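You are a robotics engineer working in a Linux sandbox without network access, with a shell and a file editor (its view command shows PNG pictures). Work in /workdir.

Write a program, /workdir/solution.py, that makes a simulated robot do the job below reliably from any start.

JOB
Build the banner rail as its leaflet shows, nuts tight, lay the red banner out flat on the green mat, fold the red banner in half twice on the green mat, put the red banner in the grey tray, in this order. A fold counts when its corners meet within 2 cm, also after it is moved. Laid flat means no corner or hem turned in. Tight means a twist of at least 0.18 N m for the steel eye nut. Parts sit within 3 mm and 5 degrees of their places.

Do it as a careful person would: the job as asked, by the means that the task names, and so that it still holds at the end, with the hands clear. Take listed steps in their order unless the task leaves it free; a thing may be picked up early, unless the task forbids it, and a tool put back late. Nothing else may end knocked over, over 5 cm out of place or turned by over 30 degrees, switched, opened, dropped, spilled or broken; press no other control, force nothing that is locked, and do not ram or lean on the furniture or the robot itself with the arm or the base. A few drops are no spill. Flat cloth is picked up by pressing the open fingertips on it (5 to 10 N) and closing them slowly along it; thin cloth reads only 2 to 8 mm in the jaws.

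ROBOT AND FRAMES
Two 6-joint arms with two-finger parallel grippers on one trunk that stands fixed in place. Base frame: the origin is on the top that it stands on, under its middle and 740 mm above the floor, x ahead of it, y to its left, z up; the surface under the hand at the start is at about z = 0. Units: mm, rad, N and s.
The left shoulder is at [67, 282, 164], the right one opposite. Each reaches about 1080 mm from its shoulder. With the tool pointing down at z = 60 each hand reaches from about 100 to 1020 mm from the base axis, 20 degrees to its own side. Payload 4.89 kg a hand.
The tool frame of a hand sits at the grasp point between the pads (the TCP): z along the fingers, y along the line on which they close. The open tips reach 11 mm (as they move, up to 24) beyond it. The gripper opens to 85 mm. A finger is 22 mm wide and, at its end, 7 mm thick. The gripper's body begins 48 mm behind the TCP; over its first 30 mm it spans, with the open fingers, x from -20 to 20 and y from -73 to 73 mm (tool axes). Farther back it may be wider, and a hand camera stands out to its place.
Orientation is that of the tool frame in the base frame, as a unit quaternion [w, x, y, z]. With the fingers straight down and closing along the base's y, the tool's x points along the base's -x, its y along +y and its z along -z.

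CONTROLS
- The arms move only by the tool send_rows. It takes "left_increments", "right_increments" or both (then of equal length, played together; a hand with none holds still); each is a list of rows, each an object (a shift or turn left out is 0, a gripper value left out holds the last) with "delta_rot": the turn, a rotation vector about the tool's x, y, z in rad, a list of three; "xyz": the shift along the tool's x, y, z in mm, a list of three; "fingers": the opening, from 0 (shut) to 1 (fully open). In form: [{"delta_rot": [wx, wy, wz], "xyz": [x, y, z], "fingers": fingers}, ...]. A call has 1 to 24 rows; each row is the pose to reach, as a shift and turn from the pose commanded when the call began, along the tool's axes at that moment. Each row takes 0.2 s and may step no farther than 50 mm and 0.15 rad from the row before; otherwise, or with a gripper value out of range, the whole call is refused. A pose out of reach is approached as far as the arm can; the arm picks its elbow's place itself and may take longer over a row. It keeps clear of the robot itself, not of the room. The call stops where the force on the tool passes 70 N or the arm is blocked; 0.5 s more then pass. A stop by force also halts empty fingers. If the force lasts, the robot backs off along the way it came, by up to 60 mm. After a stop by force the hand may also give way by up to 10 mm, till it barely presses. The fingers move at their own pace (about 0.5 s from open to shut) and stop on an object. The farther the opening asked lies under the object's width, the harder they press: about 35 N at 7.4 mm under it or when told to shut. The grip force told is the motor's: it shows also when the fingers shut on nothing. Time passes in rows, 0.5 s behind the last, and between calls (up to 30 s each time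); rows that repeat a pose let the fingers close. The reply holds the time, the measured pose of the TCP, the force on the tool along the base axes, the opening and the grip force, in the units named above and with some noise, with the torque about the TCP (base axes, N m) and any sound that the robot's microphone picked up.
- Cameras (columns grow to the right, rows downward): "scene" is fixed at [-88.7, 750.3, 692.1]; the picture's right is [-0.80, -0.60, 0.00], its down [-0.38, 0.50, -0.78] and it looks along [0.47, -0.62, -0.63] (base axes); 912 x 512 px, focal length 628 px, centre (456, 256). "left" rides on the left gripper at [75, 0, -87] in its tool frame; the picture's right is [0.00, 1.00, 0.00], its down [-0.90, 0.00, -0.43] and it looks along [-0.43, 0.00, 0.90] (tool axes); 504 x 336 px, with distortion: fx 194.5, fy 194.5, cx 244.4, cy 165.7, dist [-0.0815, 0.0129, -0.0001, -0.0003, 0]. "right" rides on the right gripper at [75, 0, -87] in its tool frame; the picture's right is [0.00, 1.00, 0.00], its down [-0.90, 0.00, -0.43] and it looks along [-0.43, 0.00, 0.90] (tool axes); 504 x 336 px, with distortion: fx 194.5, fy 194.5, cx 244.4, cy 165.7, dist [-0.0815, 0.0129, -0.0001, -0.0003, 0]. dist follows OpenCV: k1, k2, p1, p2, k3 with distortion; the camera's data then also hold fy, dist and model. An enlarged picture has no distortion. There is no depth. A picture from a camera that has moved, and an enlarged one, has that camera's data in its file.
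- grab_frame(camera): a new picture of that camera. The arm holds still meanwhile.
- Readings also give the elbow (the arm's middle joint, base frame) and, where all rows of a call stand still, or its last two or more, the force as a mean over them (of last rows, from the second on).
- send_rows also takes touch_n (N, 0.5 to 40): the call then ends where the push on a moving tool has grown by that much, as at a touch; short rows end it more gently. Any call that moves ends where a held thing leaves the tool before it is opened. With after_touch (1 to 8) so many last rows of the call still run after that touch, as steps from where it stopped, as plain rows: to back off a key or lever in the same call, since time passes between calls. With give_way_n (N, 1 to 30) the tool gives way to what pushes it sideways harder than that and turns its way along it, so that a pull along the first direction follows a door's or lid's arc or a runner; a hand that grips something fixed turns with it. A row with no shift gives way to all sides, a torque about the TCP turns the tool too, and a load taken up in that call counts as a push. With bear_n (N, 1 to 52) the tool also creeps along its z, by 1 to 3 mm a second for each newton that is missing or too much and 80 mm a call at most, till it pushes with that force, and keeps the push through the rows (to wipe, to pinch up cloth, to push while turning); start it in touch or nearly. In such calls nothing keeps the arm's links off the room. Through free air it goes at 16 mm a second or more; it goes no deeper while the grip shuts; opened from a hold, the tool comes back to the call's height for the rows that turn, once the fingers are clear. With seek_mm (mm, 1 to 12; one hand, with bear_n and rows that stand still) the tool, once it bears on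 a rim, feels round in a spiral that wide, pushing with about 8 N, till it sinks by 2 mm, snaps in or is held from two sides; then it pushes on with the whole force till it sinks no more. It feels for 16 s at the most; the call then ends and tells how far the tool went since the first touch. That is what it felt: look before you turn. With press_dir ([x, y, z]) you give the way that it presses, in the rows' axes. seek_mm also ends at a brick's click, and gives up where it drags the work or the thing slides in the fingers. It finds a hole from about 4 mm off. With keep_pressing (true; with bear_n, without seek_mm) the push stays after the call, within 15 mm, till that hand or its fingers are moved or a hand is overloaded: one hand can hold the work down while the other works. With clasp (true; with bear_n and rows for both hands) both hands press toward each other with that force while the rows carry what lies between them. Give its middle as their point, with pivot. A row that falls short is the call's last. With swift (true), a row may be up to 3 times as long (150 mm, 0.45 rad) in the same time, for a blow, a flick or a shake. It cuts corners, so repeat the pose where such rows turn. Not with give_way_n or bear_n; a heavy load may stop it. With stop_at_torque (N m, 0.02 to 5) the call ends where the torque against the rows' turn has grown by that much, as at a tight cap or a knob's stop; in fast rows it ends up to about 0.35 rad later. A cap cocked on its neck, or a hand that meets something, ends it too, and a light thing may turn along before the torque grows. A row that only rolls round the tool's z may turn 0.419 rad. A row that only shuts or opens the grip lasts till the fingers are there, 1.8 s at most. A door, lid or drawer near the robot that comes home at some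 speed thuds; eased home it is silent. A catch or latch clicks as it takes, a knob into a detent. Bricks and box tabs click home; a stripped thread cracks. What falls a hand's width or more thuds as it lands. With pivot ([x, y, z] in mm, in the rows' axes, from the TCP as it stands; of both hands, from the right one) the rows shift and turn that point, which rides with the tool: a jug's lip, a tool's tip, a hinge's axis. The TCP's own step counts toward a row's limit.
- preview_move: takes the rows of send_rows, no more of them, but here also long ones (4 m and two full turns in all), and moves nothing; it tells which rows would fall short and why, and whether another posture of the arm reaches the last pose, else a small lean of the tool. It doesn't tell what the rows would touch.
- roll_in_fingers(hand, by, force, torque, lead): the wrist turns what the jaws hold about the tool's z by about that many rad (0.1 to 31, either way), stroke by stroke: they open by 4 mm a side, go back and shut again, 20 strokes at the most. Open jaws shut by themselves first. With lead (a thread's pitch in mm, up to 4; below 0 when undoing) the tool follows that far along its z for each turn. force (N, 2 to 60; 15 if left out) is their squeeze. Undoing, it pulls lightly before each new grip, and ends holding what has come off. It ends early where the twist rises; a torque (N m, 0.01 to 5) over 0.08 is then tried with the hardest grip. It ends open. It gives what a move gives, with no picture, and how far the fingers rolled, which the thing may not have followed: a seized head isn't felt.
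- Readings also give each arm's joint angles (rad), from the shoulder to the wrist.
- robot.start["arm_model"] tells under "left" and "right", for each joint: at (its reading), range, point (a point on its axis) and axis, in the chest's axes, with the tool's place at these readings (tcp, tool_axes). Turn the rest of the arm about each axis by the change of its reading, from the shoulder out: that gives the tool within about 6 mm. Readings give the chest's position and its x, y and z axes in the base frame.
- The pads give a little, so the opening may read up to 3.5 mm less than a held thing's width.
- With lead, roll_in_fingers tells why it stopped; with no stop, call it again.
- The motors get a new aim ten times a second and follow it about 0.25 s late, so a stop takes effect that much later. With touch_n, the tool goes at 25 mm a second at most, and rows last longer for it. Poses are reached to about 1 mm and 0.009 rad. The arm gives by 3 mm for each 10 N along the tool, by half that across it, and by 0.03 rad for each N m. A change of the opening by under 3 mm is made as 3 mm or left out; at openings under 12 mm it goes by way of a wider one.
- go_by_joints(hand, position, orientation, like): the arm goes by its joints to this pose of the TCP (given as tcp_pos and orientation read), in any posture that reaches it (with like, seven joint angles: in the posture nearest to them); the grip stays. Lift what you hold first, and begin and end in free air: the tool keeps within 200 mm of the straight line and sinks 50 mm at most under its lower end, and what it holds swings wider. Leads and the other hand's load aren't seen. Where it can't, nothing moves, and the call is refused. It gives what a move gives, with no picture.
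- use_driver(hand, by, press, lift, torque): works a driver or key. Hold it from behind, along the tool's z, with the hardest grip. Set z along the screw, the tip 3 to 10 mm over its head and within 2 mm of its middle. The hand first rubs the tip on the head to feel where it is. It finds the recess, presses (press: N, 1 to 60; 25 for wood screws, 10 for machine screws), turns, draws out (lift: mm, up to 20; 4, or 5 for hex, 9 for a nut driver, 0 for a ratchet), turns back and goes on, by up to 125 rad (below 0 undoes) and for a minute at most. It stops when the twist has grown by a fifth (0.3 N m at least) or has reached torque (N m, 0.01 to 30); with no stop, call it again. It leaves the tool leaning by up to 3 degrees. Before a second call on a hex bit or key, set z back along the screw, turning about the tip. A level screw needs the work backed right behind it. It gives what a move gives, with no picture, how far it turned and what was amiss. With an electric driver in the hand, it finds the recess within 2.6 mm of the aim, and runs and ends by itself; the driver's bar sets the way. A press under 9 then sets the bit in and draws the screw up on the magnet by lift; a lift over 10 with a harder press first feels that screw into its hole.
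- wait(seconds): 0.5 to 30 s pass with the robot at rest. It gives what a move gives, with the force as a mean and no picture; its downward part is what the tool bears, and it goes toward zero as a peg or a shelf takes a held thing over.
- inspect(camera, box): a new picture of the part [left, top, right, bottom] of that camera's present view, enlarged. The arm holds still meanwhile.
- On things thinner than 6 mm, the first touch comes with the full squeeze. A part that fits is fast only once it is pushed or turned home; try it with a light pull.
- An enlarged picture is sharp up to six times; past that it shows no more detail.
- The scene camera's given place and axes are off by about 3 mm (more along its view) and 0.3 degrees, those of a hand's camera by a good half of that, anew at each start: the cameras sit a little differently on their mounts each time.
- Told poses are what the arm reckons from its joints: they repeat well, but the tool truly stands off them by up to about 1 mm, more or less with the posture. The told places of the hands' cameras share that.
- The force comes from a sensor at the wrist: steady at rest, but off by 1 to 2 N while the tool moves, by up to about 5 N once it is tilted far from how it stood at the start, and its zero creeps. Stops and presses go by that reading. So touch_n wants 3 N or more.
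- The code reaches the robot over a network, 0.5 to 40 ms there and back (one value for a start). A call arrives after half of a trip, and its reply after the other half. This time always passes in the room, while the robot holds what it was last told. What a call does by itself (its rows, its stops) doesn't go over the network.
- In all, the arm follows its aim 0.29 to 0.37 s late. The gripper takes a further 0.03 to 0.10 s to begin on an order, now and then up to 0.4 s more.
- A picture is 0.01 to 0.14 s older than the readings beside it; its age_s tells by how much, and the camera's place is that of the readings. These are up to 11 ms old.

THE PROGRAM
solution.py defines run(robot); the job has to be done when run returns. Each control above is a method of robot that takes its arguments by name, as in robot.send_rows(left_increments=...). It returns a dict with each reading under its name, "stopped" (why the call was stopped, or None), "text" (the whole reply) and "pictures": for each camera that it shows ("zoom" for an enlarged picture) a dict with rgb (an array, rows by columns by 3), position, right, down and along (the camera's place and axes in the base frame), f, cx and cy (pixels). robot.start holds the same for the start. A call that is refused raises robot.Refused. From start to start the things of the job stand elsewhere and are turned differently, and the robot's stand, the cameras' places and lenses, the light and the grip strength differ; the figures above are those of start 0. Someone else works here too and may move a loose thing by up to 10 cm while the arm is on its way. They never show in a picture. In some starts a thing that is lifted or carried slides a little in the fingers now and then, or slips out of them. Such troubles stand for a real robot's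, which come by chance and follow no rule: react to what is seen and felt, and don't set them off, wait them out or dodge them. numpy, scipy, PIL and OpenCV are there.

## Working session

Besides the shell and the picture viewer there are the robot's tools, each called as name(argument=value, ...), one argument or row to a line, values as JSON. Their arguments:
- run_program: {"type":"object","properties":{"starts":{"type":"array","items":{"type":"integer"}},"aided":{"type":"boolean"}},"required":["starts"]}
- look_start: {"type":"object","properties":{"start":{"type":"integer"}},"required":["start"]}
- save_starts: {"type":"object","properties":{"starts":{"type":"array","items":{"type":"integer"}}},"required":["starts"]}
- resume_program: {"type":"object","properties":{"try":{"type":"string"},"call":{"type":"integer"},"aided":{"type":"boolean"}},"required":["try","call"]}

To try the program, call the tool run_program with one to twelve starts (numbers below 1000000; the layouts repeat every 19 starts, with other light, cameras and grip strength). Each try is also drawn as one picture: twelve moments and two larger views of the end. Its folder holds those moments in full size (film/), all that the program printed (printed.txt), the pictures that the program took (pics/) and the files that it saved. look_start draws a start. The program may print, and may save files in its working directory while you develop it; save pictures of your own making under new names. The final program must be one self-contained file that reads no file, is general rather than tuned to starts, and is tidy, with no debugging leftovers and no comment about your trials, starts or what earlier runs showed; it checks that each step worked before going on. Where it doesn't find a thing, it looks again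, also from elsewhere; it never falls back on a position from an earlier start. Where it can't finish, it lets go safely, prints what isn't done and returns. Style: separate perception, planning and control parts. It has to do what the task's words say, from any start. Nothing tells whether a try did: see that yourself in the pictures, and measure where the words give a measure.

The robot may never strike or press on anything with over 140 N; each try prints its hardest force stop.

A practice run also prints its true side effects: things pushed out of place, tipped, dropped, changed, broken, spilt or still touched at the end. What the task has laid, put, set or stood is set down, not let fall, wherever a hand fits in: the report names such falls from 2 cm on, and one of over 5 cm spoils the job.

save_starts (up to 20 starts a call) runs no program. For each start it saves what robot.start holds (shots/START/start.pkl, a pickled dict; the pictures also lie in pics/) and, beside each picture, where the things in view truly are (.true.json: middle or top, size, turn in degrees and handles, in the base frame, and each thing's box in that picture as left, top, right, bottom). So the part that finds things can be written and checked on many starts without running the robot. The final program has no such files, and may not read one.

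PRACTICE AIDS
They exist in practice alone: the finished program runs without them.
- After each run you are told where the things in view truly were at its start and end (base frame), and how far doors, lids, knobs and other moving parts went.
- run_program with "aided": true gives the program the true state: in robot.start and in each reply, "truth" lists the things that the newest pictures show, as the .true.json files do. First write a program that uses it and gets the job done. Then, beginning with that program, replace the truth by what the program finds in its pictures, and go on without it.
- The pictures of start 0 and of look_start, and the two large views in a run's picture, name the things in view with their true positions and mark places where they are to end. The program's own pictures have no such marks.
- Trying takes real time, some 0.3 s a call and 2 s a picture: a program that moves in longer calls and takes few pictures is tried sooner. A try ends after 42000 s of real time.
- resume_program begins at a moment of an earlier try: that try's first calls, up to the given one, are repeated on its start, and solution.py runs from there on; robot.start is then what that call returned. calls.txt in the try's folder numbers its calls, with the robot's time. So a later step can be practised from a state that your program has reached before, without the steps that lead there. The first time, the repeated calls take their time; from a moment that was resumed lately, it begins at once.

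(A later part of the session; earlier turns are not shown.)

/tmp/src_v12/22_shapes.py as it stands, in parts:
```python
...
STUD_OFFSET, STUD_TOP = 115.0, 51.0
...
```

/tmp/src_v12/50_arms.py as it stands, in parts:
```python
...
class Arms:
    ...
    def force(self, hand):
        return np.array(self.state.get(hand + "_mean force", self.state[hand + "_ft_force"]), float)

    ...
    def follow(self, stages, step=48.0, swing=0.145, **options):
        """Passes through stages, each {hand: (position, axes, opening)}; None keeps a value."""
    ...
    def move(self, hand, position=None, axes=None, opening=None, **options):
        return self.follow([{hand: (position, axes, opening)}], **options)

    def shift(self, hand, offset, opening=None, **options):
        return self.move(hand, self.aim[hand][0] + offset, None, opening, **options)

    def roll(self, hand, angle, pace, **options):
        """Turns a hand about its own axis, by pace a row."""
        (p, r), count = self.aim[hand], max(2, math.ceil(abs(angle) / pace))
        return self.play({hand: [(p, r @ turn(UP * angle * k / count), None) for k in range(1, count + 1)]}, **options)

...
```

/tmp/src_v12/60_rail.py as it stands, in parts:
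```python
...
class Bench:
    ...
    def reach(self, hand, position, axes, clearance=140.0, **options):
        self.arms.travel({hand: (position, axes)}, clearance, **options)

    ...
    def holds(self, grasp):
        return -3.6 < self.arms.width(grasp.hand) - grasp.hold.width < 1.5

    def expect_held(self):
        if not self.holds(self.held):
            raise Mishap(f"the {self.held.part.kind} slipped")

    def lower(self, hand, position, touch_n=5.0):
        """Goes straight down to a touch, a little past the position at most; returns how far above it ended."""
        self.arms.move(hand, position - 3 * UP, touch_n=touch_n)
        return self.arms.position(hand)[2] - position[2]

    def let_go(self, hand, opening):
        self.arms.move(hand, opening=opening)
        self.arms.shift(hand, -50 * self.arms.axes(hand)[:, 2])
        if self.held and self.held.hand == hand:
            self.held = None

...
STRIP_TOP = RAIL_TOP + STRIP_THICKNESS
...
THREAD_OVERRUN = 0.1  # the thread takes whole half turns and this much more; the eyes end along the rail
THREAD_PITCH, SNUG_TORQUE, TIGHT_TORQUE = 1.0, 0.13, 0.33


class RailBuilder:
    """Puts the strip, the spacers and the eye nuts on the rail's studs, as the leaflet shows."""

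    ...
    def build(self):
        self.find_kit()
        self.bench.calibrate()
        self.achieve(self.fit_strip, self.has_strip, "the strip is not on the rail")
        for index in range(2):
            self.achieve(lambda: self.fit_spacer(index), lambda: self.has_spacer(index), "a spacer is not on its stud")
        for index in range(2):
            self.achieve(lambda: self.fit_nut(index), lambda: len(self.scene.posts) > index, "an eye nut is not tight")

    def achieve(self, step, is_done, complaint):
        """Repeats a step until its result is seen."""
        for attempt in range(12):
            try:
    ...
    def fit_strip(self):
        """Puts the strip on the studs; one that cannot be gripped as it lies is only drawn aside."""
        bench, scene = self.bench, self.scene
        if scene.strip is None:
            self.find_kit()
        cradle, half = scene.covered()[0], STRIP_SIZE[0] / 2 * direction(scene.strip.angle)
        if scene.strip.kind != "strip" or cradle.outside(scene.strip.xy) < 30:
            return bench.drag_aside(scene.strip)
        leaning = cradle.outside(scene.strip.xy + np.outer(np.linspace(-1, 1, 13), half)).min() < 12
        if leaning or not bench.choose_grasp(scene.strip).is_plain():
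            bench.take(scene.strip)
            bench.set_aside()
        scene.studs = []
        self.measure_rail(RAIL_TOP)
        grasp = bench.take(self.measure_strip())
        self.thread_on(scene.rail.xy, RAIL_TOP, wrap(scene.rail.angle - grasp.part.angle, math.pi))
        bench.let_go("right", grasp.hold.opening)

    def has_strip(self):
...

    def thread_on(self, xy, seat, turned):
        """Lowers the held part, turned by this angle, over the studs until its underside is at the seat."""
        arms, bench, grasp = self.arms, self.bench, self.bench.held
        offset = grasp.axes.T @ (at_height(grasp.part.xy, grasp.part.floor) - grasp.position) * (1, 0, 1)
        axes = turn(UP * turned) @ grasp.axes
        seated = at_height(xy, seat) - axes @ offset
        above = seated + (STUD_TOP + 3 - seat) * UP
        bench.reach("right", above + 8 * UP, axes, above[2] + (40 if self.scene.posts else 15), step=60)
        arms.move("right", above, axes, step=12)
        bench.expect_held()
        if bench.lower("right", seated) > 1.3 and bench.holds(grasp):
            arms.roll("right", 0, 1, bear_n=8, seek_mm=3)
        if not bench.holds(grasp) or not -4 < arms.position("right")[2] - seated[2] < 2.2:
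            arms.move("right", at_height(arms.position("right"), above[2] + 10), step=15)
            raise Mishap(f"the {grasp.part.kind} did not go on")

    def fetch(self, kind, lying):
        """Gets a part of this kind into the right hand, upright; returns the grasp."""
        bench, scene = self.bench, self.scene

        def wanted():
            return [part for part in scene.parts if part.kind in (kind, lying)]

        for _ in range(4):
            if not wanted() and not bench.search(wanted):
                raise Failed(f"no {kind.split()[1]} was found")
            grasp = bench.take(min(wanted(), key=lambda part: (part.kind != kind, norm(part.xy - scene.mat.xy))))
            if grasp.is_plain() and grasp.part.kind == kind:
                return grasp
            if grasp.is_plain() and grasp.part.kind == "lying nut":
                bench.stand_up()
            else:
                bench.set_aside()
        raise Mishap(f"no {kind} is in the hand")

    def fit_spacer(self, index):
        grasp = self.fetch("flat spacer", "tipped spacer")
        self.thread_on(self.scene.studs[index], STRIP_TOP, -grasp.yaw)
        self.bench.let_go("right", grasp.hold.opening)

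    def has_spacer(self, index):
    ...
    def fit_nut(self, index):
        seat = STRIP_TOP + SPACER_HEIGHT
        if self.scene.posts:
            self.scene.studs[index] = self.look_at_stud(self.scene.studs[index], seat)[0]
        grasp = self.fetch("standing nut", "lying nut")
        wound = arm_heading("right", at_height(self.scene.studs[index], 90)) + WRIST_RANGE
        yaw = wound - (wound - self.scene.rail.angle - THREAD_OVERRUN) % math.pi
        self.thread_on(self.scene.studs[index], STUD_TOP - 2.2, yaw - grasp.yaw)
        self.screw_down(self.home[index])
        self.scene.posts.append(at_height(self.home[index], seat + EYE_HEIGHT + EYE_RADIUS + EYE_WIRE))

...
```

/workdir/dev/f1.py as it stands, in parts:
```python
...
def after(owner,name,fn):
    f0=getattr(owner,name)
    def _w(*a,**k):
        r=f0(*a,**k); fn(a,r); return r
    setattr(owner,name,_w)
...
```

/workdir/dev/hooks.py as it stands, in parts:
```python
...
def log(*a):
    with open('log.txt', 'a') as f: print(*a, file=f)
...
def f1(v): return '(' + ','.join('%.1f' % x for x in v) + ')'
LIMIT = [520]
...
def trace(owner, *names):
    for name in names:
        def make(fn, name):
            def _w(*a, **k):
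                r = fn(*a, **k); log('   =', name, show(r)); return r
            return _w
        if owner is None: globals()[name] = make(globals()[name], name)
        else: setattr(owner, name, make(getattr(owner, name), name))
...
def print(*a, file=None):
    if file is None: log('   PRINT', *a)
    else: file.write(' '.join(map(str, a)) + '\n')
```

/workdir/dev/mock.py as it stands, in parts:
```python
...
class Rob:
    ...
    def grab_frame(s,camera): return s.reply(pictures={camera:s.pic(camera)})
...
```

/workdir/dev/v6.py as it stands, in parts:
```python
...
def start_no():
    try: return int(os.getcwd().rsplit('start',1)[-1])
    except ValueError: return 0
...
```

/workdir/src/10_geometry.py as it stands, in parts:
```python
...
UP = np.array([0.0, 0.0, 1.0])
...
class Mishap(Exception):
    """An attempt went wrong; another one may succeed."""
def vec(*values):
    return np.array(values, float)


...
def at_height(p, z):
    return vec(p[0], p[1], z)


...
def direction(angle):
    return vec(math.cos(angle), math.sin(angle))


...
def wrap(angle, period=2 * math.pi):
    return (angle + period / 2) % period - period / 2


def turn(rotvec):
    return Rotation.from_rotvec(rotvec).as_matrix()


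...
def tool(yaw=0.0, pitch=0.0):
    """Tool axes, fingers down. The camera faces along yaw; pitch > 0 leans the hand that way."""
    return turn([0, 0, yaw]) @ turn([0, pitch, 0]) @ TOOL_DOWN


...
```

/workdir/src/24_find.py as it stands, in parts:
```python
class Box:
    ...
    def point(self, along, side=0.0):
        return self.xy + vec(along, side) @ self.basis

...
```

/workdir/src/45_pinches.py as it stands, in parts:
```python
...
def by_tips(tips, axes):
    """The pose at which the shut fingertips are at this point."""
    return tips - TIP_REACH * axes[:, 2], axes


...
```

```bash
cd /workdir && python - <<'EOF'
p='src/60_rail.py'; s=open(p).read()
a=s.index('    def thread_on(self'); b=s.index('    def fetch(self')
s=s[:a]+'''    def poise(self, xy, seat, turned):
        """Brings the held part, turned by this angle, over the studs; returns the hand's place for it on its seat."""
        grasp = self.bench.held
        offset = grasp.axes.T @ (at_height(grasp.part.xy, grasp.part.floor) - grasp.position) * (1, 0, 1)
        axes = turn(UP * turned) @ grasp.axes
        seated = at_height(xy, seat) - axes @ offset
        above = seated + (STUD_TOP + 11 - seat) * UP
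        self.bench.reach("right", above, axes, above[2] + (32 if self.scene.posts else 7), step=60)
        return seated

    def thread_on(self, xy, seat, turned):
        """Lowers the held strip or spacer over the studs and lets it go; a jammed one is not pulled off again."""
        arms, bench, grasp = self.arms, self.bench, self.bench.held
        seated = self.poise(xy, seat, turned)
        above = seated + (STUD_TOP + 3 - seat) * UP
        unloaded = arms.move_and_weigh("right", above, 12)
        bench.expect_held()
        if bench.lower("right", seated) > 1.3 and bench.holds(grasp):
            arms.roll("right", 0, 1, bear_n=8, seek_mm=3)
        ended = arms.position("right")
        if bench.holds(grasp) and -4 < ended[2] - seated[2] < 6:
            return bench.let_go("right", grasp.hold.opening)
        if arms.move_and_weigh("right", at_height(ended, above[2] + 6), 4) > unloaded + 0.7:
            bench.lower("right", ended)
            bench.let_go("right", grasp.hold.opening)
        raise Mishap(f"the {grasp.part.kind} did not go on")

    def tap_on(self, xy, turned):
        """Taps the held nut about on the stud's top until it drops on; dragging it there would unseat the rail."""
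        arms, bench = self.arms, self.bench
        centred = self.poise(xy, STUD_TOP, turned)
        aside = 5 * arms.axes("right")[:, 1]
        arms.shift("right", aside)
        rim = bench.lower("right", centred + aside - 2 * UP, 3.0) - 2
        for tap in TAPS if rim > -4.5 else ():
            spot = centred + tap + rim * UP
            arms.follow([{"right": (at_height(xy, spot[2] + 3),)} for xy in (arms.position("right"), spot)])
            bench.expect_held()
            sunk = -bench.lower("right", spot, 3.0)
            if sunk > 1.2:
                return
            rim -= min(sunk, 0.3)
        arms.shift("right", 15 * UP)
        raise Mishap("the nut did not go on")

'''+s[b:]
s=s.replace('''wrap(scene.rail.angle - grasp.part.angle, math.pi))
        bench.let_go("right", grasp.hold.opening)
''','''wrap(scene.rail.angle - grasp.part.angle, math.pi))
''')
s=s.replace('''        self.thread_on(self.scene.studs[index], STRIP_TOP, -grasp.yaw)
        self.bench.let_go("right", grasp.hold.opening)
''','''        self.thread_on(self.scene.studs[index], STRIP_TOP, -grasp.yaw)
''')
s=s.replace("self.thread_on(self.scene.studs[index], STUD_TOP - 2.2, yaw - grasp.yaw)","self.tap_on(self.scene.studs[index], yaw - grasp.yaw)")
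s=s.replace('''THREAD_PITCH, SNUG_TORQUE, TIGHT_TORQUE = 1.0, 0.13, 0.33
''','''THREAD_PITCH, SNUG_TORQUE, TIGHT_TORQUE = 1.0, 0.13, 0.33
# Where a nut is tried on its stud, from the middle outwards; it drops on within about a millimetre.
TAPS = [at_height(radius * direction(2 * math.pi * k / count), 0)
        for radius, count in ((0.0, 1), (1.5, 6), (2.8, 12)) for k in range(count)]
''')
s=s.replace('''"an eye nut is not tight")

''','''"an eye nut is not tight")
        if not self.seat_rail():
            print("the rail is built, but one end lies on the rim of its cradle")

''')
s+='''
    def feel_strip(self, end):
        """Touches the strip near this end of the rail; returns how far above its proper height it lies."""
        rail = self.scene.rail
        position, axes = by_tips(at_height(rail.point(70 * end), STRIP_TOP), tool(rail.angle))
        self.bench.reach("right", position + 16 * UP, axes, opening=0)
        return self.bench.lower("right", position, 4.0)

    def seat_rail(self):
        """Rubs an end that has ridden up back into the cradle; tells whether the rail lies in it."""
        for inward, aside in ((6, 0), (0, 6), (0, -12), (6, 0), (0, 12), (0, 0)):
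            raised, end = max((self.feel_strip(end), end) for end in (1, -1))
            if raised < 3:
                break
            self.feel_strip(end)
            self.arms.shift("right", at_height(vec(-end * inward, aside) @ self.scene.rail.basis, 0), step=0.6, bear_n=8)
        self.arms.shift("right", 80 * UP)
        return raised < 3
'''
open(p,'w').write(s)
p='src/50_arms.py'; s=open(p).read()
s=s.replace('''    def roll(self, hand, angle''','''    def move_and_weigh(self, hand, position, step):
        """Moves a hand and lets it rest; returns the downward pull on it."""
        self.follow([{hand: (position,)}, {"rows": 4}], step=step)
        return -self.force(hand)[2]

    def roll(self, hand, angle''')
open(p,'w').write(s)
EOF
grep -n "def at_height" -A3 src/10_geometry.py; grep -n "def plan_route" -A32 src/*.py | cut -d- -f3-
cat > dev/n2.py <<'EOF'
# rail only; then perch the rail on purpose and seat it again
CLOTH_TIME[0]=0; LIMIT[0]=900
def peek(self,tag):
    r=self.arms.robot.grab_frame(camera='scene'); tr=r.get('truth') or []
    log('   T',tag,*['%s%s/%s/%s'%(t['name'].split()[-1],f1(t.get('centre',t.get('top'))).replace('.0',''),t.get('yaw'),t.get('tilt')) for t in tr if t['name'] in('steel eye nut','banner rail')])
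after(RailBuilder,'screw_down',lambda a,r:peek(a[0],'tight'))
after(RailBuilder,'tap_on',lambda a,r:peek(a[0],'on'))
trace(RailBuilder,'feel_strip','seat_rail')
trace(Arms,'move_and_weigh')
_seat=RailBuilder.seat_rail
def seat_rail(self):
    r=_seat(self); arms,bench=self.arms,self.bench; k=start_no()
    for n in range(2):
        index=(k+n)%2; end=2*index-1
        push=[vec(4*end,0,0),vec(0,4,0),vec(0,-4,0),vec(3*end,3,0),vec(3*end,-3,0),vec(2.5*end,0,0)][(k//2+3*n)%6]
        p=at_height(self.home[index],84); ax=tool(0)
        bench.reach('right',p+40*UP,ax,140,opening=30)
        arms.move('right',p); arms.move('right',opening=0)
        arms.move('right',p+14*UP,step=4); arms.move('right',p+14*UP+push,step=2)
        bench.lower('right',p+push,3.0); bench.let_go('right',30)
        peek(self,'perched %d %s'%(index,f1(push)))
        _seat(self); peek(self,'seated')
    return r
RailBuilder.seat_rail=seat_rail
EOF
dev/build.sh f2 v4 v6 f4 n2
```

```text
44:def at_height(p, z):
45-    return vec(p[0], p[1], z)
46-
47-
src/40_grasps.py:35:def plan_route(hand, start, goal, clearance, leaflet):
    """Poses from start to goal: up and away from the other arm's base, round the own one, and down."""
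    ends = []
    for p, r in (start, goal):
        away = p[:2] - ARM_BASE[other(hand)]
        gate = ARM_BASE[other(hand)] + unit(away) * max(norm(away), 230.0)
        ends.append((at_height(gate if p[2] < clearance else p, max(p[2], clearance)), r))
    swing = [ends[0]] + swing_path(hand, *ends)
    lifted = [(p + UP * 1.7 * max(0.0, 25 - leaflet_clearance(leaflet, p, r)), r) for p, r in swing]
    return [start] + lifted + [goal]


def leaned(axes, towards, angle):
    return turn(at_height(across(direction(towards)), 0) * angle) @ axes


def reach_margin(hand, position, axes):
    """How far a pose lies within the ring round the arm's base in which the wrist can be."""
    radius = norm((position - WRIST_TO_TCP * axes[:, 2])[:2] - ARM_BASE[hand])
    return min(radius - 268.0, 903.0 - radius)


class Grasp:
    """A way to take a part: yaw is the hand's heading before it leans by lean toward the heading towards."""

    def __init__(self, part, hold, hand, yaw, towards=0.0, lean=0.0):
        self.part, self.hold, self.hand, self.yaw, self.towards, self.lean = part, hold, hand, yaw, towards, lean
        self.axes = leaned(tool(yaw), towards, lean)
        corners = np.vstack([fingertip_corners(hold.opening), fingertip_corners(hold.width)]) @ self.axes.T
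        aim = at_height(part.xy + hold.offset * direction(part.angle), part.floor + hold.height)
        back = (part.floor + hold.tips - corners[:, 2].min() - aim[2]) / self.axes[2, 2]
        self.position = aim + self.axes[:, 2] * back
        self.hover = self.position - 55 * self.axes[:, 2]
```

```bash
cd /workdir && grep -c "def tap_on\|def seat_rail\|def move_and_weigh" src/60_rail.py src/50_arms.py && ls dev/n2.py && dev/build.sh f2 v4 v6 f4 n2 && tail -5 solution.py && ls runs | tail -3
```

```text
src/60_rail.py:2
src/50_arms.py:1
dev/n2.py
        bench.lower('right',p+push,3.0); bench.let_go('right',30)
        peek(self,'perched %d %s'%(index,f1(push)))
        _seat(self); peek(self,'seated')
    return r
RailBuilder.seat_rail=seat_rail
088_start381
088_start382
088_start383
```

run_program(
  starts=[384,385,386,387,388,389,390,391,392,393,394,395],
  aided=true,
)

```text
start 384: the program ran to its end; ended at 498 s after 335 calls; force stops 0; side effects: none; picture: runs/089_start384/film.png
truly, at the start (base frame, mm): black clamp strip middle [284.0, 264.0, 5.0], turned 1.0 degrees; white nylon spacer middle [188.0, 314.0, 5.0], turned 52.0 degrees; white nylon spacer middle [377.0, 425.0, 5.0], turned -130.0 degrees; steel eye nut middle [263.0, 392.0, 8.0], turned 166.0 degrees; steel eye nut middle [450.0, 377.0, 8.0], turned 155.0 degrees; red banner middle [323.0, -114.0, 22.0], its own corners [[215.0, -198.0, 4.0], [311.0, -188.0, 4.0], [486.0, -181.0, 4.0], [342.0, -17.0, 4.0]], 33% lying open; banner rail leaflet middle [600.0, 178.0, 133.0], turned -91.0 degrees
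truly, at the end (base frame, mm): black clamp strip middle [323.0, 185.0, 28.0], turned 0.0 degrees; steel eye nut middle [437.0, 185.0, 63.0], turned -1.0 degrees; steel eye nut middle [207.0, 186.0, 63.0], turned 1.0 degrees; red banner middle [323.0, -114.0, 22.0], its own corners [[215.0, -198.0, 4.0], [311.0, -188.0, 4.0], [486.0, -181.0, 4.0], [342.0, -17.0, 4.0]], 33% lying open; green mat top [322.0, -150.0, 3.0], turned -90.0 degrees; grey tray top [346.0, -604.0, 4.0], turned -77.0 degrees; banner rail middle [323.0, 185.0, 29.0], turned 0.0 degrees; banner rail leaflet middle [600.0, 178.0, 133.0], turned -91.0 degrees

start 385: the program ran to its end; ended at 484 s after 310 calls; force stops 0; side effects: none; picture: runs/089_start385/film.png
truly, at the start (base frame, mm): black clamp strip middle [384.0, 306.0, 5.0], turned 0.0 degrees; white nylon spacer middle [284.0, 445.0, 5.0], turned 137.0 degrees; white nylon spacer middle [442.0, 401.0, 5.0], turned 87.0 degrees; steel eye nut middle [171.0, 362.0, 8.0], turned -104.0 degrees; steel eye nut middle [281.0, 382.0, 8.0], turned -63.0 degrees; red banner middle [353.0, -125.0, 26.0], its own corners [[233.0, -179.0, 4.0], [344.0, -186.0, 4.0], [462.0, -229.0, 18.0], [304.0, -120.0, 53.0]], 21% lying open; green mat top [372.0, -100.0, 3.0], turned -90.0 degrees; grey tray top [332.0, -533.0, 4.0], turned -93.0 degrees; banner rail leaflet middle [648.0, 210.0, 133.0], turned -90.0 degrees; banner rail middle [372.0, 235.0, 29.0], turned 0.0 degrees
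truly, at the end (base frame, mm): black clamp strip middle [372.0, 236.0, 28.0], turned 0.0 degrees; white nylon spacer middle [487.0, 235.0, 38.0], turned 40.0 degrees; white nylon spacer middle [257.0, 236.0, 38.0], turned 39.0 degrees; steel eye nut middle [487.0, 236.0, 63.0], turned 1.0 degrees; steel eye nut middle [257.0, 235.0, 63.0], turned 0.0 degrees; red banner middle [353.0, -125.0, 26.0], its own corners [[233.0, -179.0, 4.0], [344.0, -186.0, 4.0], [462.0, -229.0, 18.0], [304.0, -120.0, 53.0]], 21% lying open; grey tray top [332.0, -533.0, 4.0], turned -93.0 degrees; banner rail middle [372.0, 235.0, 29.0], turned 0.0 degrees; banner rail leaflet middle [648.0, 210.0, 133.0], turned -90.0 degrees

start 386: the program ran to its end; ended at 538 s after 341 calls; force stops 1, the hardest at 70 N; side effects: none; picture: runs/089_start386/film.png
truly, at the start (base frame, mm): black clamp strip middle [307.0, 479.0, 5.0], turned 5.0 degrees; white nylon spacer middle [198.0, 357.0, 5.0], turned -131.0 degrees; white nylon spacer middle [392.0, 359.0, 5.0], turned -49.0 degrees; steel eye nut middle [495.0, 335.0, 8.0], turned 146.0 degrees; steel eye nut middle [453.0, 406.0, 8.0], turned 52.0 degrees; red banner middle [347.0, -101.0, 27.0], its own corners [[226.0, -152.0, 4.0], [336.0, -159.0, 4.0], [480.0, -197.0, 12.0], [363.0, -36.0, 52.0]], 23% lying open; green mat top [372.0, -50.0, 3.0], turned -90.0 degrees
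truly, at the end (base frame, mm): black clamp strip middle [373.0, 285.0, 28.0], turned 0.0 degrees; white nylon spacer middle [488.0, 286.0, 38.0], turned 64.0 degrees; white nylon spacer middle [258.0, 285.0, 38.0], turned -91.0 degrees; steel eye nut middle [258.0, 285.0, 63.0], turned 1.0 degrees; steel eye nut middle [488.0, 285.0, 63.0], turned 1.0 degrees; red banner middle [347.0, -101.0, 27.0], its own corners [[226.0, -152.0, 4.0], [336.0, -159.0, 4.0], [480.0, -197.0, 12.0], [363.0, -36.0, 52.0]], 23% lying open; green mat top [372.0, -50.0, 3.0], turned -90.0 degrees; grey tray top [317.0, -473.0, 4.0], turned -102.0 degrees; banner rail middle [373.0, 285.0, 29.0], turned 0.0 degrees; banner rail leaflet middle [644.0, 250.0, 133.0], turned -90.0 degrees

start 387: the program ran to its end; ended at 531 s after 342 calls; force stops 0; side effects: none; picture: runs/089_start387/film.png
truly, at the start (base frame, mm): black clamp strip middle [291.0, 327.0, 5.0], turned -10.0 degrees; white nylon spacer middle [506.0, 321.0, 5.0], turned -42.0 degrees; white nylon spacer middle [386.0, 446.0, 5.0], turned -62.0 degrees; steel eye nut middle [317.0, 457.0, 8.0], turned -10.0 degrees; steel eye nut middle [453.0, 474.0, 8.0], turned 43.0 degrees; red banner middle [330.0, -58.0, 24.0], its own corners [[265.0, -158.0, 4.0], [351.0, -159.0, 4.0], [498.0, -65.0, 10.0], [323.0, 27.0, 30.0]], 23% lying open; green mat top [372.0, -100.0, 3.0], turned -90.0 degrees; grey tray top [389.0, -511.0, 4.0], turned -88.0 degrees; banner rail leaflet middle [644.0, 200.0, 133.0], turned -90.0 degrees
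truly, at the end (base frame, mm): black clamp strip middle [371.0, 236.0, 28.0], turned 0.0 degrees; white nylon spacer middle [256.0, 236.0, 38.0], turned -98.0 degrees; white nylon spacer middle [486.0, 236.0, 38.0], turned -109.0 degrees; steel eye nut middle [256.0, 236.0, 63.0], turned -1.0 degrees; steel eye nut middle [486.0, 236.0, 63.0], turned 0.0 degrees; red banner middle [330.0, -58.0, 24.0], its own corners [[265.0, -158.0, 4.0], [351.0, -159.0, 4.0], [498.0, -65.0, 10.0], [323.0, 27.0, 30.0]], 23% lying open; green mat top [372.0, -100.0, 3.0], turned -90.0 degrees; grey tray top [389.0, -511.0, 4.0], turned -88.0 degrees; banner rail middle [371.0, 236.0, 29.0], turned 0.0 degrees; banner rail leaflet middle [644.0, 200.0, 133.0], turned -90.0 degrees

start 388: the program ran to its end; ended at 312 s after 255 calls; force stops 0; side effects: none; picture: runs/089_start388/film.png
truly, at the start (base frame, mm): black clamp strip middle [250.0, 261.0, 5.0], turned 8.0 degrees; white nylon spacer middle [67.0, 291.0, 5.0], turned 27.0 degrees; white nylon spacer middle [261.0, 424.0, 5.0], turned 77.0 degrees; steel eye nut middle [275.0, 364.0, 8.0], turned -162.0 degrees; steel eye nut middle [355.0, 340.0, 8.0], turned 119.0 degrees; red banner middle [389.0, -202.0, 25.0], its own corners [[265.0, -253.0, 4.0], [371.0, -257.0, 4.0], [490.0, -324.0, 4.0], [447.0, -146.0, 5.0]], 25% lying open; green mat top [322.0, -150.0, 3.0], turned -90.0 degrees; banner rail leaflet middle [594.0, 150.0, 133.0], turned -90.0 degrees
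truly, at the end (base frame, mm): black clamp strip middle [321.0, 186.0, 28.0], turned 0.0 degrees; white nylon spacer middle [206.0, 185.0, 38.0], turned -70.0 degrees; white nylon spacer middle [437.0, 185.0, 38.0], turned 17.0 degrees; steel eye nut middle [206.0, 185.0, 63.0], turned -16.0 degrees; steel eye nut middle [317.0, -32.0, 23.0], turned 180.0 degrees; red banner middle [389.0, -202.0, 25.0], its own corners [[265.0, -253.0, 4.0], [371.0, -257.0, 4.0], [490.0, -324.0, 4.0], [447.0, -146.0, 5.0]], 25% lying open; green mat top [322.0, -150.0, 3.0], turned -90.0 degrees; grey tray top [380.0, -557.0, 4.0], turned -87.0 degrees

start 389: the program ran to its end; ended at 521 s after 346 calls; force stops 0; side effects: none; picture: runs/089_start389/film.png
truly, at the start (base frame, mm): black clamp strip middle [335.0, 309.0, 5.0], turned 5.0 degrees; white nylon spacer middle [228.0, 432.0, 5.0], turned 68.0 degrees; white nylon spacer middle [340.0, 411.0, 5.0], turned 73.0 degrees; steel eye nut middle [478.0, 378.0, 8.0], turned -180.0 degrees; steel eye nut middle [388.0, 449.0, 8.0], turned -36.0 degrees; red banner middle [359.0, -37.0, 25.0], its own corners [[294.0, -137.0, 4.0], [380.0, -95.0, 4.0], [520.0, -39.0, 22.0], [330.0, -47.0, 69.0]], 22% lying open; green mat top [372.0, -100.0, 3.0], turned -90.0 degrees; grey tray top [382.0, -515.0, 4.0], turned -91.0 degrees; banner rail leaflet middle [644.0, 200.0, 133.0], turned -90.0 degrees; banner rail middle [372.0, 235.0, 29.0], turned 0.0 degrees
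truly, at the end (base frame, mm): black clamp strip middle [372.0, 236.0, 28.0], turned 0.0 degrees; white nylon spacer middle [257.0, 236.0, 38.0], turned 15.0 degrees; steel eye nut middle [257.0, 235.0, 63.0], turned -1.0 degrees; steel eye nut middle [487.0, 236.0, 63.0], turned 1.0 degrees; red banner middle [359.0, -37.0, 25.0], its own corners [[294.0, -137.0, 4.0], [380.0, -95.0, 4.0], [520.0, -39.0, 22.0], [330.0, -47.0, 69.0]], 22% lying open; green mat top [372.0, -100.0, 3.0], turned -90.0 degrees; grey tray top [382.0, -515.0, 4.0], turned -91.0 degrees; banner rail middle [373.0, 236.0, 29.0], turned 0.0 degrees; banner rail leaflet middle [644.0, 200.0, 133.0], turned -90.0 degrees

start 390: the program ran to its end; ended at 526 s after 356 calls; force stops 0; side effects: none; picture: runs/089_start390/film.png
truly, at the start (base frame, mm): black clamp strip middle [373.0, 311.0, 5.0], turned -3.0 degrees; white nylon spacer middle [523.0, 387.0, 5.0], turned 88.0 degrees; steel eye nut middle [79.0, 264.0, 8.0], turned -94.0 degrees; steel eye nut middle [383.0, 373.0, 8.0], turned -99.0 degrees; red banner middle [320.0, -47.0, 24.0], its own corners [[256.0, -169.0, 4.0], [353.0, -109.0, 8.0], [435.0, -65.0, 4.0], [280.0, 10.0, 51.0]], 22% lying open; green mat top [372.0, -100.0, 3.0], turned -90.0 degrees; grey tray top [331.0, -548.0, 4.0], turned -96.0 degrees; banner rail leaflet middle [646.0, 218.0, 133.0], turned -89.0 degrees; banner rail middle [372.0, 235.0, 29.0], turned 0.0 degrees
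truly, at the end (base frame, mm): black clamp strip middle [373.0, 236.0, 28.0], turned 0.0 degrees; white nylon spacer middle [258.0, 235.0, 38.0], turned -168.0 degrees; white nylon spacer middle [488.0, 235.0, 38.0], turned 40.0 degrees; steel eye nut middle [258.0, 235.0, 63.0], turned 0.0 degrees; steel eye nut middle [488.0, 235.0, 63.0], turned 0.0 degrees; red banner middle [320.0, -47.0, 24.0], its own corners [[256.0, -169.0, 4.0], [353.0, -109.0, 8.0], [435.0, -65.0, 4.0], [280.0, 10.0, 51.0]], 22% lying open; green mat top [372.0, -100.0, 3.0], turned -90.0 degrees; grey tray top [331.0, -548.0, 4.0], turned -96.0 degrees; banner rail middle [373.0, 235.0, 29.0], turned 0.0 degrees; banner rail leaflet middle [646.0, 218.0, 133.0], turned -89.0 degrees

start 391: the program ran to its end; ended at 523 s after 341 calls; force stops 0; side effects: none; picture: runs/089_start391/film.png
truly, at the start (base frame, mm): black clamp strip middle [342.0, 320.0, 5.0], turned 4.0 degrees; white nylon spacer middle [219.0, 421.0, 5.0], turned -105.0 degrees; white nylon spacer middle [376.0, 406.0, 5.0], turned -48.0 degrees; steel eye nut middle [328.0, 385.0, 8.0], turned 74.0 degrees; steel eye nut middle [450.0, 418.0, 8.0], turned -160.0 degrees; red banner middle [399.0, -164.0, 27.0], its own corners [[323.0, -252.0, 4.0], [410.0, -221.0, 4.0], [537.0, -193.0, 4.0], [370.0, -95.0, 33.0]], 21% lying open; green mat top [372.0, -100.0, 3.0], turned -90.0 degrees; grey tray top [443.0, -546.0, 4.0], turned -91.0 degrees; banner rail leaflet middle [644.0, 200.0, 133.0], turned -90.0 degrees; banner rail middle [372.0, 235.0, 29.0], turned 0.0 degrees
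truly, at the end (base frame, mm): black clamp strip middle [372.0, 235.0, 28.0], turned 0.0 degrees; white nylon spacer middle [487.0, 236.0, 38.0], turned 101.0 degrees; white nylon spacer middle [257.0, 236.0, 38.0], turned -105.0 degrees; steel eye nut middle [257.0, 236.0, 63.0], turned -1.0 degrees; steel eye nut middle [487.0, 236.0, 63.0], turned -1.0 degrees; red banner middle [399.0, -164.0, 27.0], its own corners [[323.0, -252.0, 4.0], [410.0, -221.0, 4.0], [537.0, -193.0, 4.0], [370.0, -95.0, 33.0]], 21% lying open; green mat top [372.0, -100.0, 3.0], turned -90.0 degrees; grey tray top [443.0, -546.0, 4.0], turned -91.0 degrees; banner rail middle [372.0, 236.0, 29.0], turned 0.0 degrees; banner rail leaflet middle [644.0, 200.0, 133.0], turned -90.0 degrees

start 392: the program ran to its end; ended at 455 s after 297 calls; force stops 1, the hardest at 70 N; side effects: none; picture: runs/089_start392/film.png
truly, at the start (base frame, mm): black clamp strip middle [364.0, 271.0, 5.0], turned -1.0 degrees; white nylon spacer middle [446.0, 372.0, 5.0], turned 63.0 degrees; white nylon spacer middle [176.0, 391.0, 5.0], turned -85.0 degrees; steel eye nut middle [37.0, 172.0, 8.0], turned -7.0 degrees; steel eye nut middle [375.0, 348.0, 8.0], turned 125.0 degrees; red banner middle [367.0, -94.0, 25.0], its own corners [[288.0, -198.0, 4.0], [391.0, -157.0, 4.0], [525.0, -120.0, 6.0], [369.0, -22.0, 29.0]], 23% lying open; green mat top [372.0, -150.0, 3.0], turned -90.0 degrees; grey tray top [401.0, -581.0, 4.0], turned -84.0 degrees; banner rail leaflet middle [644.0, 150.0, 133.0], turned -90.0 degrees; banner rail middle [372.0, 185.0, 29.0], turned 0.0 degrees
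truly, at the end (base frame, mm): black clamp strip middle [371.0, 184.0, 28.0], turned 0.0 degrees; white nylon spacer middle [257.0, 185.0, 38.0], turned 6.0 degrees; white nylon spacer middle [487.0, 186.0, 38.0], turned 111.0 degrees; steel eye nut middle [256.0, 185.0, 63.0], turned 1.0 degrees; steel eye nut middle [486.0, 185.0, 63.0], turned 0.0 degrees; red banner middle [367.0, -94.0, 25.0], its own corners [[288.0, -198.0, 4.0], [391.0, -157.0, 4.0], [525.0, -120.0, 6.0], [369.0, -22.0, 29.0]], 23% lying open; green mat top [372.0, -150.0, 3.0], turned -90.0 degrees; grey tray top [401.0, -581.0, 4.0], turned -84.0 degrees; banner rail middle [371.0, 185.0, 29.0], turned 0.0 degrees; banner rail leaflet middle [644.0, 150.0, 133.0], turned -90.0 degrees

start 393: the program ran to its end; ended at 101 s after 100 calls; force stops 0; side effects: none; picture: runs/089_start393/film.png
truly, at the start (base frame, mm): black clamp strip middle [297.0, 254.0, 5.0], turned 179.0 degrees; white nylon spacer middle [365.0, 319.0, 5.0], turned 155.0 degrees; white nylon spacer middle [40.0, 226.0, 5.0], turned -77.0 degrees; steel eye nut middle [259.0, 411.0, 8.0], turned 128.0 degrees; red banner middle [314.0, -169.0, 24.0], its own corners [[216.0, -249.0, 4.0], [309.0, -219.0, 4.0], [466.0, -239.0, 4.0], [333.0, -106.0, 39.0]], 24% lying open; green mat top [322.0, -150.0, 3.0], turned -90.0 degrees; grey tray top [319.0, -582.0, 4.0], turned -82.0 degrees; banner rail leaflet middle [594.0, 150.0, 133.0], turned -90.0 degrees; banner rail middle [322.0, 185.0, 29.0], turned 0.0 degrees
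truly, at the end (base frame, mm): black clamp strip middle [322.0, 186.0, 29.0], turned 180.0 degrees; white nylon spacer middle [207.0, 186.0, 38.0], turned 82.0 degrees; white nylon spacer middle [-11.0, 233.0, 5.0], turned -77.0 degrees; steel eye nut middle [259.0, 411.0, 8.0], turned 128.0 degrees; steel eye nut middle [90.0, 282.0, 8.0], turned 79.0 degrees; red banner middle [314.0, -169.0, 24.0], its own corners [[216.0, -249.0, 4.0], [309.0, -219.0, 4.0], [466.0, -239.0, 4.0], [333.0, -106.0, 39.0]], 24% lying open; green mat top [322.0, -150.0, 3.0], turned -90.0 degrees; grey tray top [319.0, -582.0, 4.0], turned -82.0 degrees

start 394: the program ran to its end; ended at 488 s after 329 calls; force stops 0; side effects: none; picture: runs/089_start394/film.png
truly, at the start (base frame, mm): black clamp strip middle [323.0, 244.0, 5.0], turned -1.0 degrees; white nylon spacer middle [51.0, 286.0, 5.0], turned 14.0 degrees; white nylon spacer middle [378.0, 402.0, 5.0], turned -44.0 degrees; steel eye nut middle [282.0, 403.0, 8.0], turned 101.0 degrees; steel eye nut middle [423.0, 355.0, 8.0], turned 171.0 degrees; red banner middle [326.0, -177.0, 23.0], its own corners [[211.0, -254.0, 4.0], [317.0, -257.0, 4.0], [479.0, -253.0, 4.0], [343.0, -102.0, 4.0]], 31% lying open; green mat top [322.0, -150.0, 3.0], turned -90.0 degrees; grey tray top [358.0, -594.0, 4.0], turned -96.0 degrees; banner rail leaflet middle [594.0, 150.0, 133.0], turned -90.0 degrees; banner rail middle [322.0, 185.0, 29.0], turned 0.0 degrees
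truly, at the end (base frame, mm): black clamp strip middle [323.0, 185.0, 28.0], turned 0.0 degrees; white nylon spacer middle [208.0, 185.0, 38.0], turned -100.0 degrees; steel eye nut middle [437.0, 185.0, 63.0], turned 0.0 degrees; steel eye nut middle [207.0, 185.0, 63.0], turned -1.0 degrees; red banner middle [326.0, -177.0, 23.0], its own corners [[211.0, -254.0, 4.0], [317.0, -257.0, 4.0], [479.0, -253.0, 4.0], [343.0, -102.0, 4.0]], 31% lying open; green mat top [322.0, -150.0, 3.0], turned -90.0 degrees; grey tray top [358.0, -594.0, 4.0], turned -96.0 degrees; banner rail middle [322.0, 185.0, 29.0], turned 0.0 degrees; banner rail leaflet middle [594.0, 150.0, 133.0], turned -90.0 degrees

start 395: the program ran to its end; ended at 481 s after 321 calls; force stops 0; side effects: none; picture: runs/089_start395/film.png
truly, at the start (base frame, mm): black clamp strip middle [300.0, 312.0, 5.0], turned 5.0 degrees; white nylon spacer middle [300.0, 430.0, 5.0], turned 51.0 degrees; white nylon spacer middle [259.0, 398.0, 5.0], turned -105.0 degrees; steel eye nut middle [380.0, 442.0, 8.0], turned -59.0 degrees; steel eye nut middle [477.0, 400.0, 8.0], turned 154.0 degrees; red banner middle [340.0, -57.0, 23.0], its own corners [[254.0, -171.0, 4.0], [360.0, -141.0, 4.0], [504.0, -59.0, 4.0], [342.0, 12.0, 29.0]], 24% lying open; green mat top [372.0, -100.0, 3.0], turned -90.0 degrees; grey tray top [465.0, -526.0, 4.0], turned -78.0 degrees; banner rail leaflet middle [644.0, 200.0, 133.0], turned -90.0 degrees; banner rail middle [372.0, 235.0, 29.0], turned 0.0 degrees
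truly, at the end (base frame, mm): black clamp strip middle [371.0, 235.0, 28.0], turned 0.0 degrees; white nylon spacer middle [486.0, 236.0, 38.0], turned -55.0 degrees; white nylon spacer middle [256.0, 236.0, 38.0], turned -166.0 degrees; steel eye nut middle [486.0, 236.0, 63.0], turned -1.0 degrees; steel eye nut middle [256.0, 236.0, 63.0], turned 0.0 degrees; red banner middle [340.0, -57.0, 23.0], its own corners [[254.0, -171.0, 4.0], [360.0, -141.0, 4.0], [504.0, -59.0, 4.0], [342.0, 12.0, 29.0]], 24% lying open; green mat top [372.0, -100.0, 3.0], turned -90.0 degrees; grey tray top [465.0, -526.0, 4.0], turned -78.0 degrees; banner rail middle [372.0, 236.0, 29.0], turned 0.0 degrees; banner rail leaflet middle [644.0, 200.0, 133.0], turned -90.0 degrees
```

```bash
cd /workdir && for s in 388 393; do echo "== $s"; grep -n "PRINT" runs/089_start$s/log.txt | cut -c1-200; done; tail -32 runs/089_start388/log.txt | cut -c1-190; echo; tail -42 runs/089_start393/log.txt | cut -c1-190
```

```text
== 388
169:   PRINT trying again: the fingers missed the standing nut
174:   PRINT trying again: the standing nut is no longer where it was seen
187:   PRINT trying again: the lying nut is no longer where it was seen
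200:   PRINT trying again: the lying nut is no longer where it was seen
213:   PRINT trying again: the lying nut is no longer where it was seen
323:   PRINT not done: the rail, and laying out, folding and putting away the banner (no nut was found)
== 393
79:   PRINT trying again: the flat spacer is no longer where it was seen
135:   PRINT not done: the rail, and laying out, folding and putting away the banner (no spacer was found)
231   pic 062_search
232   pic 063_search
233   pic 064_search
234   pic 065_search
   = fit_part None
235 300.0 search<fetch  r(229.7,170.4,360.3) F(0.2,1.1,0.5) T0.03 j-2.13 w40.0 
236   pic 066_search
237   pic 067_search
238   pic 068_search
239   pic 069_search
   = fit_part None
240   pic 070_search
   = fit_part None
241   pic 071_search
   = fit_part None
242 304.4 search<fetch  r(329.2,260.1,300.0) F(0.1,0.6,-0.2) T0.01 j-0.59 w40.0 
243   pic 072_search
244   pic 073_search
245   pic 074_search
246   pic 075_search
   = fit_part None
247 308.3 search<fetch  r(401.3,-299.6,360.6) F(0.6,1.1,0.6) T0.00 j-0.04 w40.0 
248   pic 076_search
249   pic 077_search
250   pic 078_search
   = fit_part None
251 310.2 recover<let_go_safely  l(-241.7,793.8,350.1) F(-0.0,0.2,0.8) T0.00 j-0.28 w44.1 r(401.3,-299.6,360.5) F(0.5,1.0,0.5) T0.01 j-0.04 w44.1 
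252 310.9 withdraw<recover  l(-241.4,793.2,380.1) F(-0.1,-0.1,0.1) T-0.02 j-0.28 w44.1 
253 311.7 withdraw<recover  r(401.1,-299.6,391.0) F(0.9,0.8,-0.2) T0.01 j-0.04 w44.1 
   PRINT not done: the rail, and laying out, folding and putting away the banner (no nut was found)
DONE
real 396.091828584671

69 69.1 grip<take touch_n=8 r(364.6,320.2,26.3) F(0.3,0.7,-0.4) T0.01 j-0.24 w29.9 
70 70.2 grip<take  r(364.6,320.2,26.1) F(0.1,0.5,-0.1) T0.00 j-0.24 w17.7 
71 72.1 grip<take  r(364.8,320.2,59.0) F(-0.5,0.0,-1.2) T-0.01 j-0.24 w17.7 
72 74.0 poise<thread_on  r(205.7,186.2,88.1) F(0.5,0.6,-0.2) T0.00 j1.12 w17.7 
73 75.7 move_and_weigh<thread_on  r(206.0,186.3,79.9) F(0.0,0.4,-0.7) T0.02 j1.12 w17.7 
   = move_and_weigh 0.65
74 76.8 lower<thread_on touch_n=5 r(206.4,186.8,77.1) F(-0.5,0.1,0.2) T0.01 j1.12 w17.7 STOP the force on the tool changed by as much as w
   = lower 17.50
75 81.6 thread_on<fit_spacer bear_n=8 seek_mm=3 r(207.9,186.3,59.1) F(-0.6,-0.8,5.0) T0.00 j1.11 w17.7 STOP it sank and bears again, or is held from two 
76 82.7 let_go<thread_on  r(208.0,186.3,59.0) F(0.5,0.5,-0.3) T0.01 j1.11 w29.6 
77 83.8 let_go<thread_on  r(207.9,185.9,109.2) F(0.2,0.3,-1.0) T-0.01 j1.11 w29.6 
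   = fit_spacer None
78 84.8 look_down<look_at_stud  r(226.6,185.9,117.3) F(-0.1,0.3,-0.4) T-0.01 j1.09 w29.6 
79   pic 035_look_down
   = look_at_stud ((206.1,186.6) True True)
80 86.7 search<fetch  r(449.2,169.6,361.4) F(-0.6,0.1,-0.6) T-0.01 j0.79 w29.6 
81   pic 036_search
82   pic 037_search
83   pic 038_search
84   pic 039_search
   = fit_part [lying nut (256.5,410.3) 38 s0.50]
85 90.9 search<fetch  r(230.0,169.7,360.1) F(-0.2,0.8,-1.3) T0.02 j-2.13 w29.6 
86   pic 040_search
87   pic 041_search
88   pic 042_search
89   pic 043_search
   = fit_part [lying nut (86.4,284.0) 350 s0.44]
90   pic 044_search
   = fit_part None
91 95.0 search<fetch  r(330.5,260.0,300.5) F(-0.1,0.5,-0.7) T-0.01 j-0.59 w29.6 
92   pic 045_search
93   pic 046_search
94   pic 047_search
95 97.5 search<fetch  r(398.8,-300.6,358.5) F(0.2,0.5,-0.5) T0.00 j-0.05 w29.6 
96   pic 048_search
97   pic 049_search
98 99.0 recover<let_go_safely  l(-241.4,793.3,350.1) F(0.2,-0.7,-0.0) T0.01 j-0.28 w44.5 r(399.0,-300.6,358.6) F(0.1,0.6,-0.3) T-0.01 j-0.05 w44.7 
99 99.8 withdraw<recover  l(-241.1,793.1,379.6) F(-0.6,-0.6,-0.3) T-0.02 j-0.28 w44.5 
100 100.7 withdraw<recover  r(399.7,-300.7,388.8) F(-0.2,0.8,-1.3) T0.00 j-0.05 w44.7 
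   PRINT not done: the rail, and laying out, folding and putting away the banner (no spacer was found)
DONE
real 120.93970513343811
```

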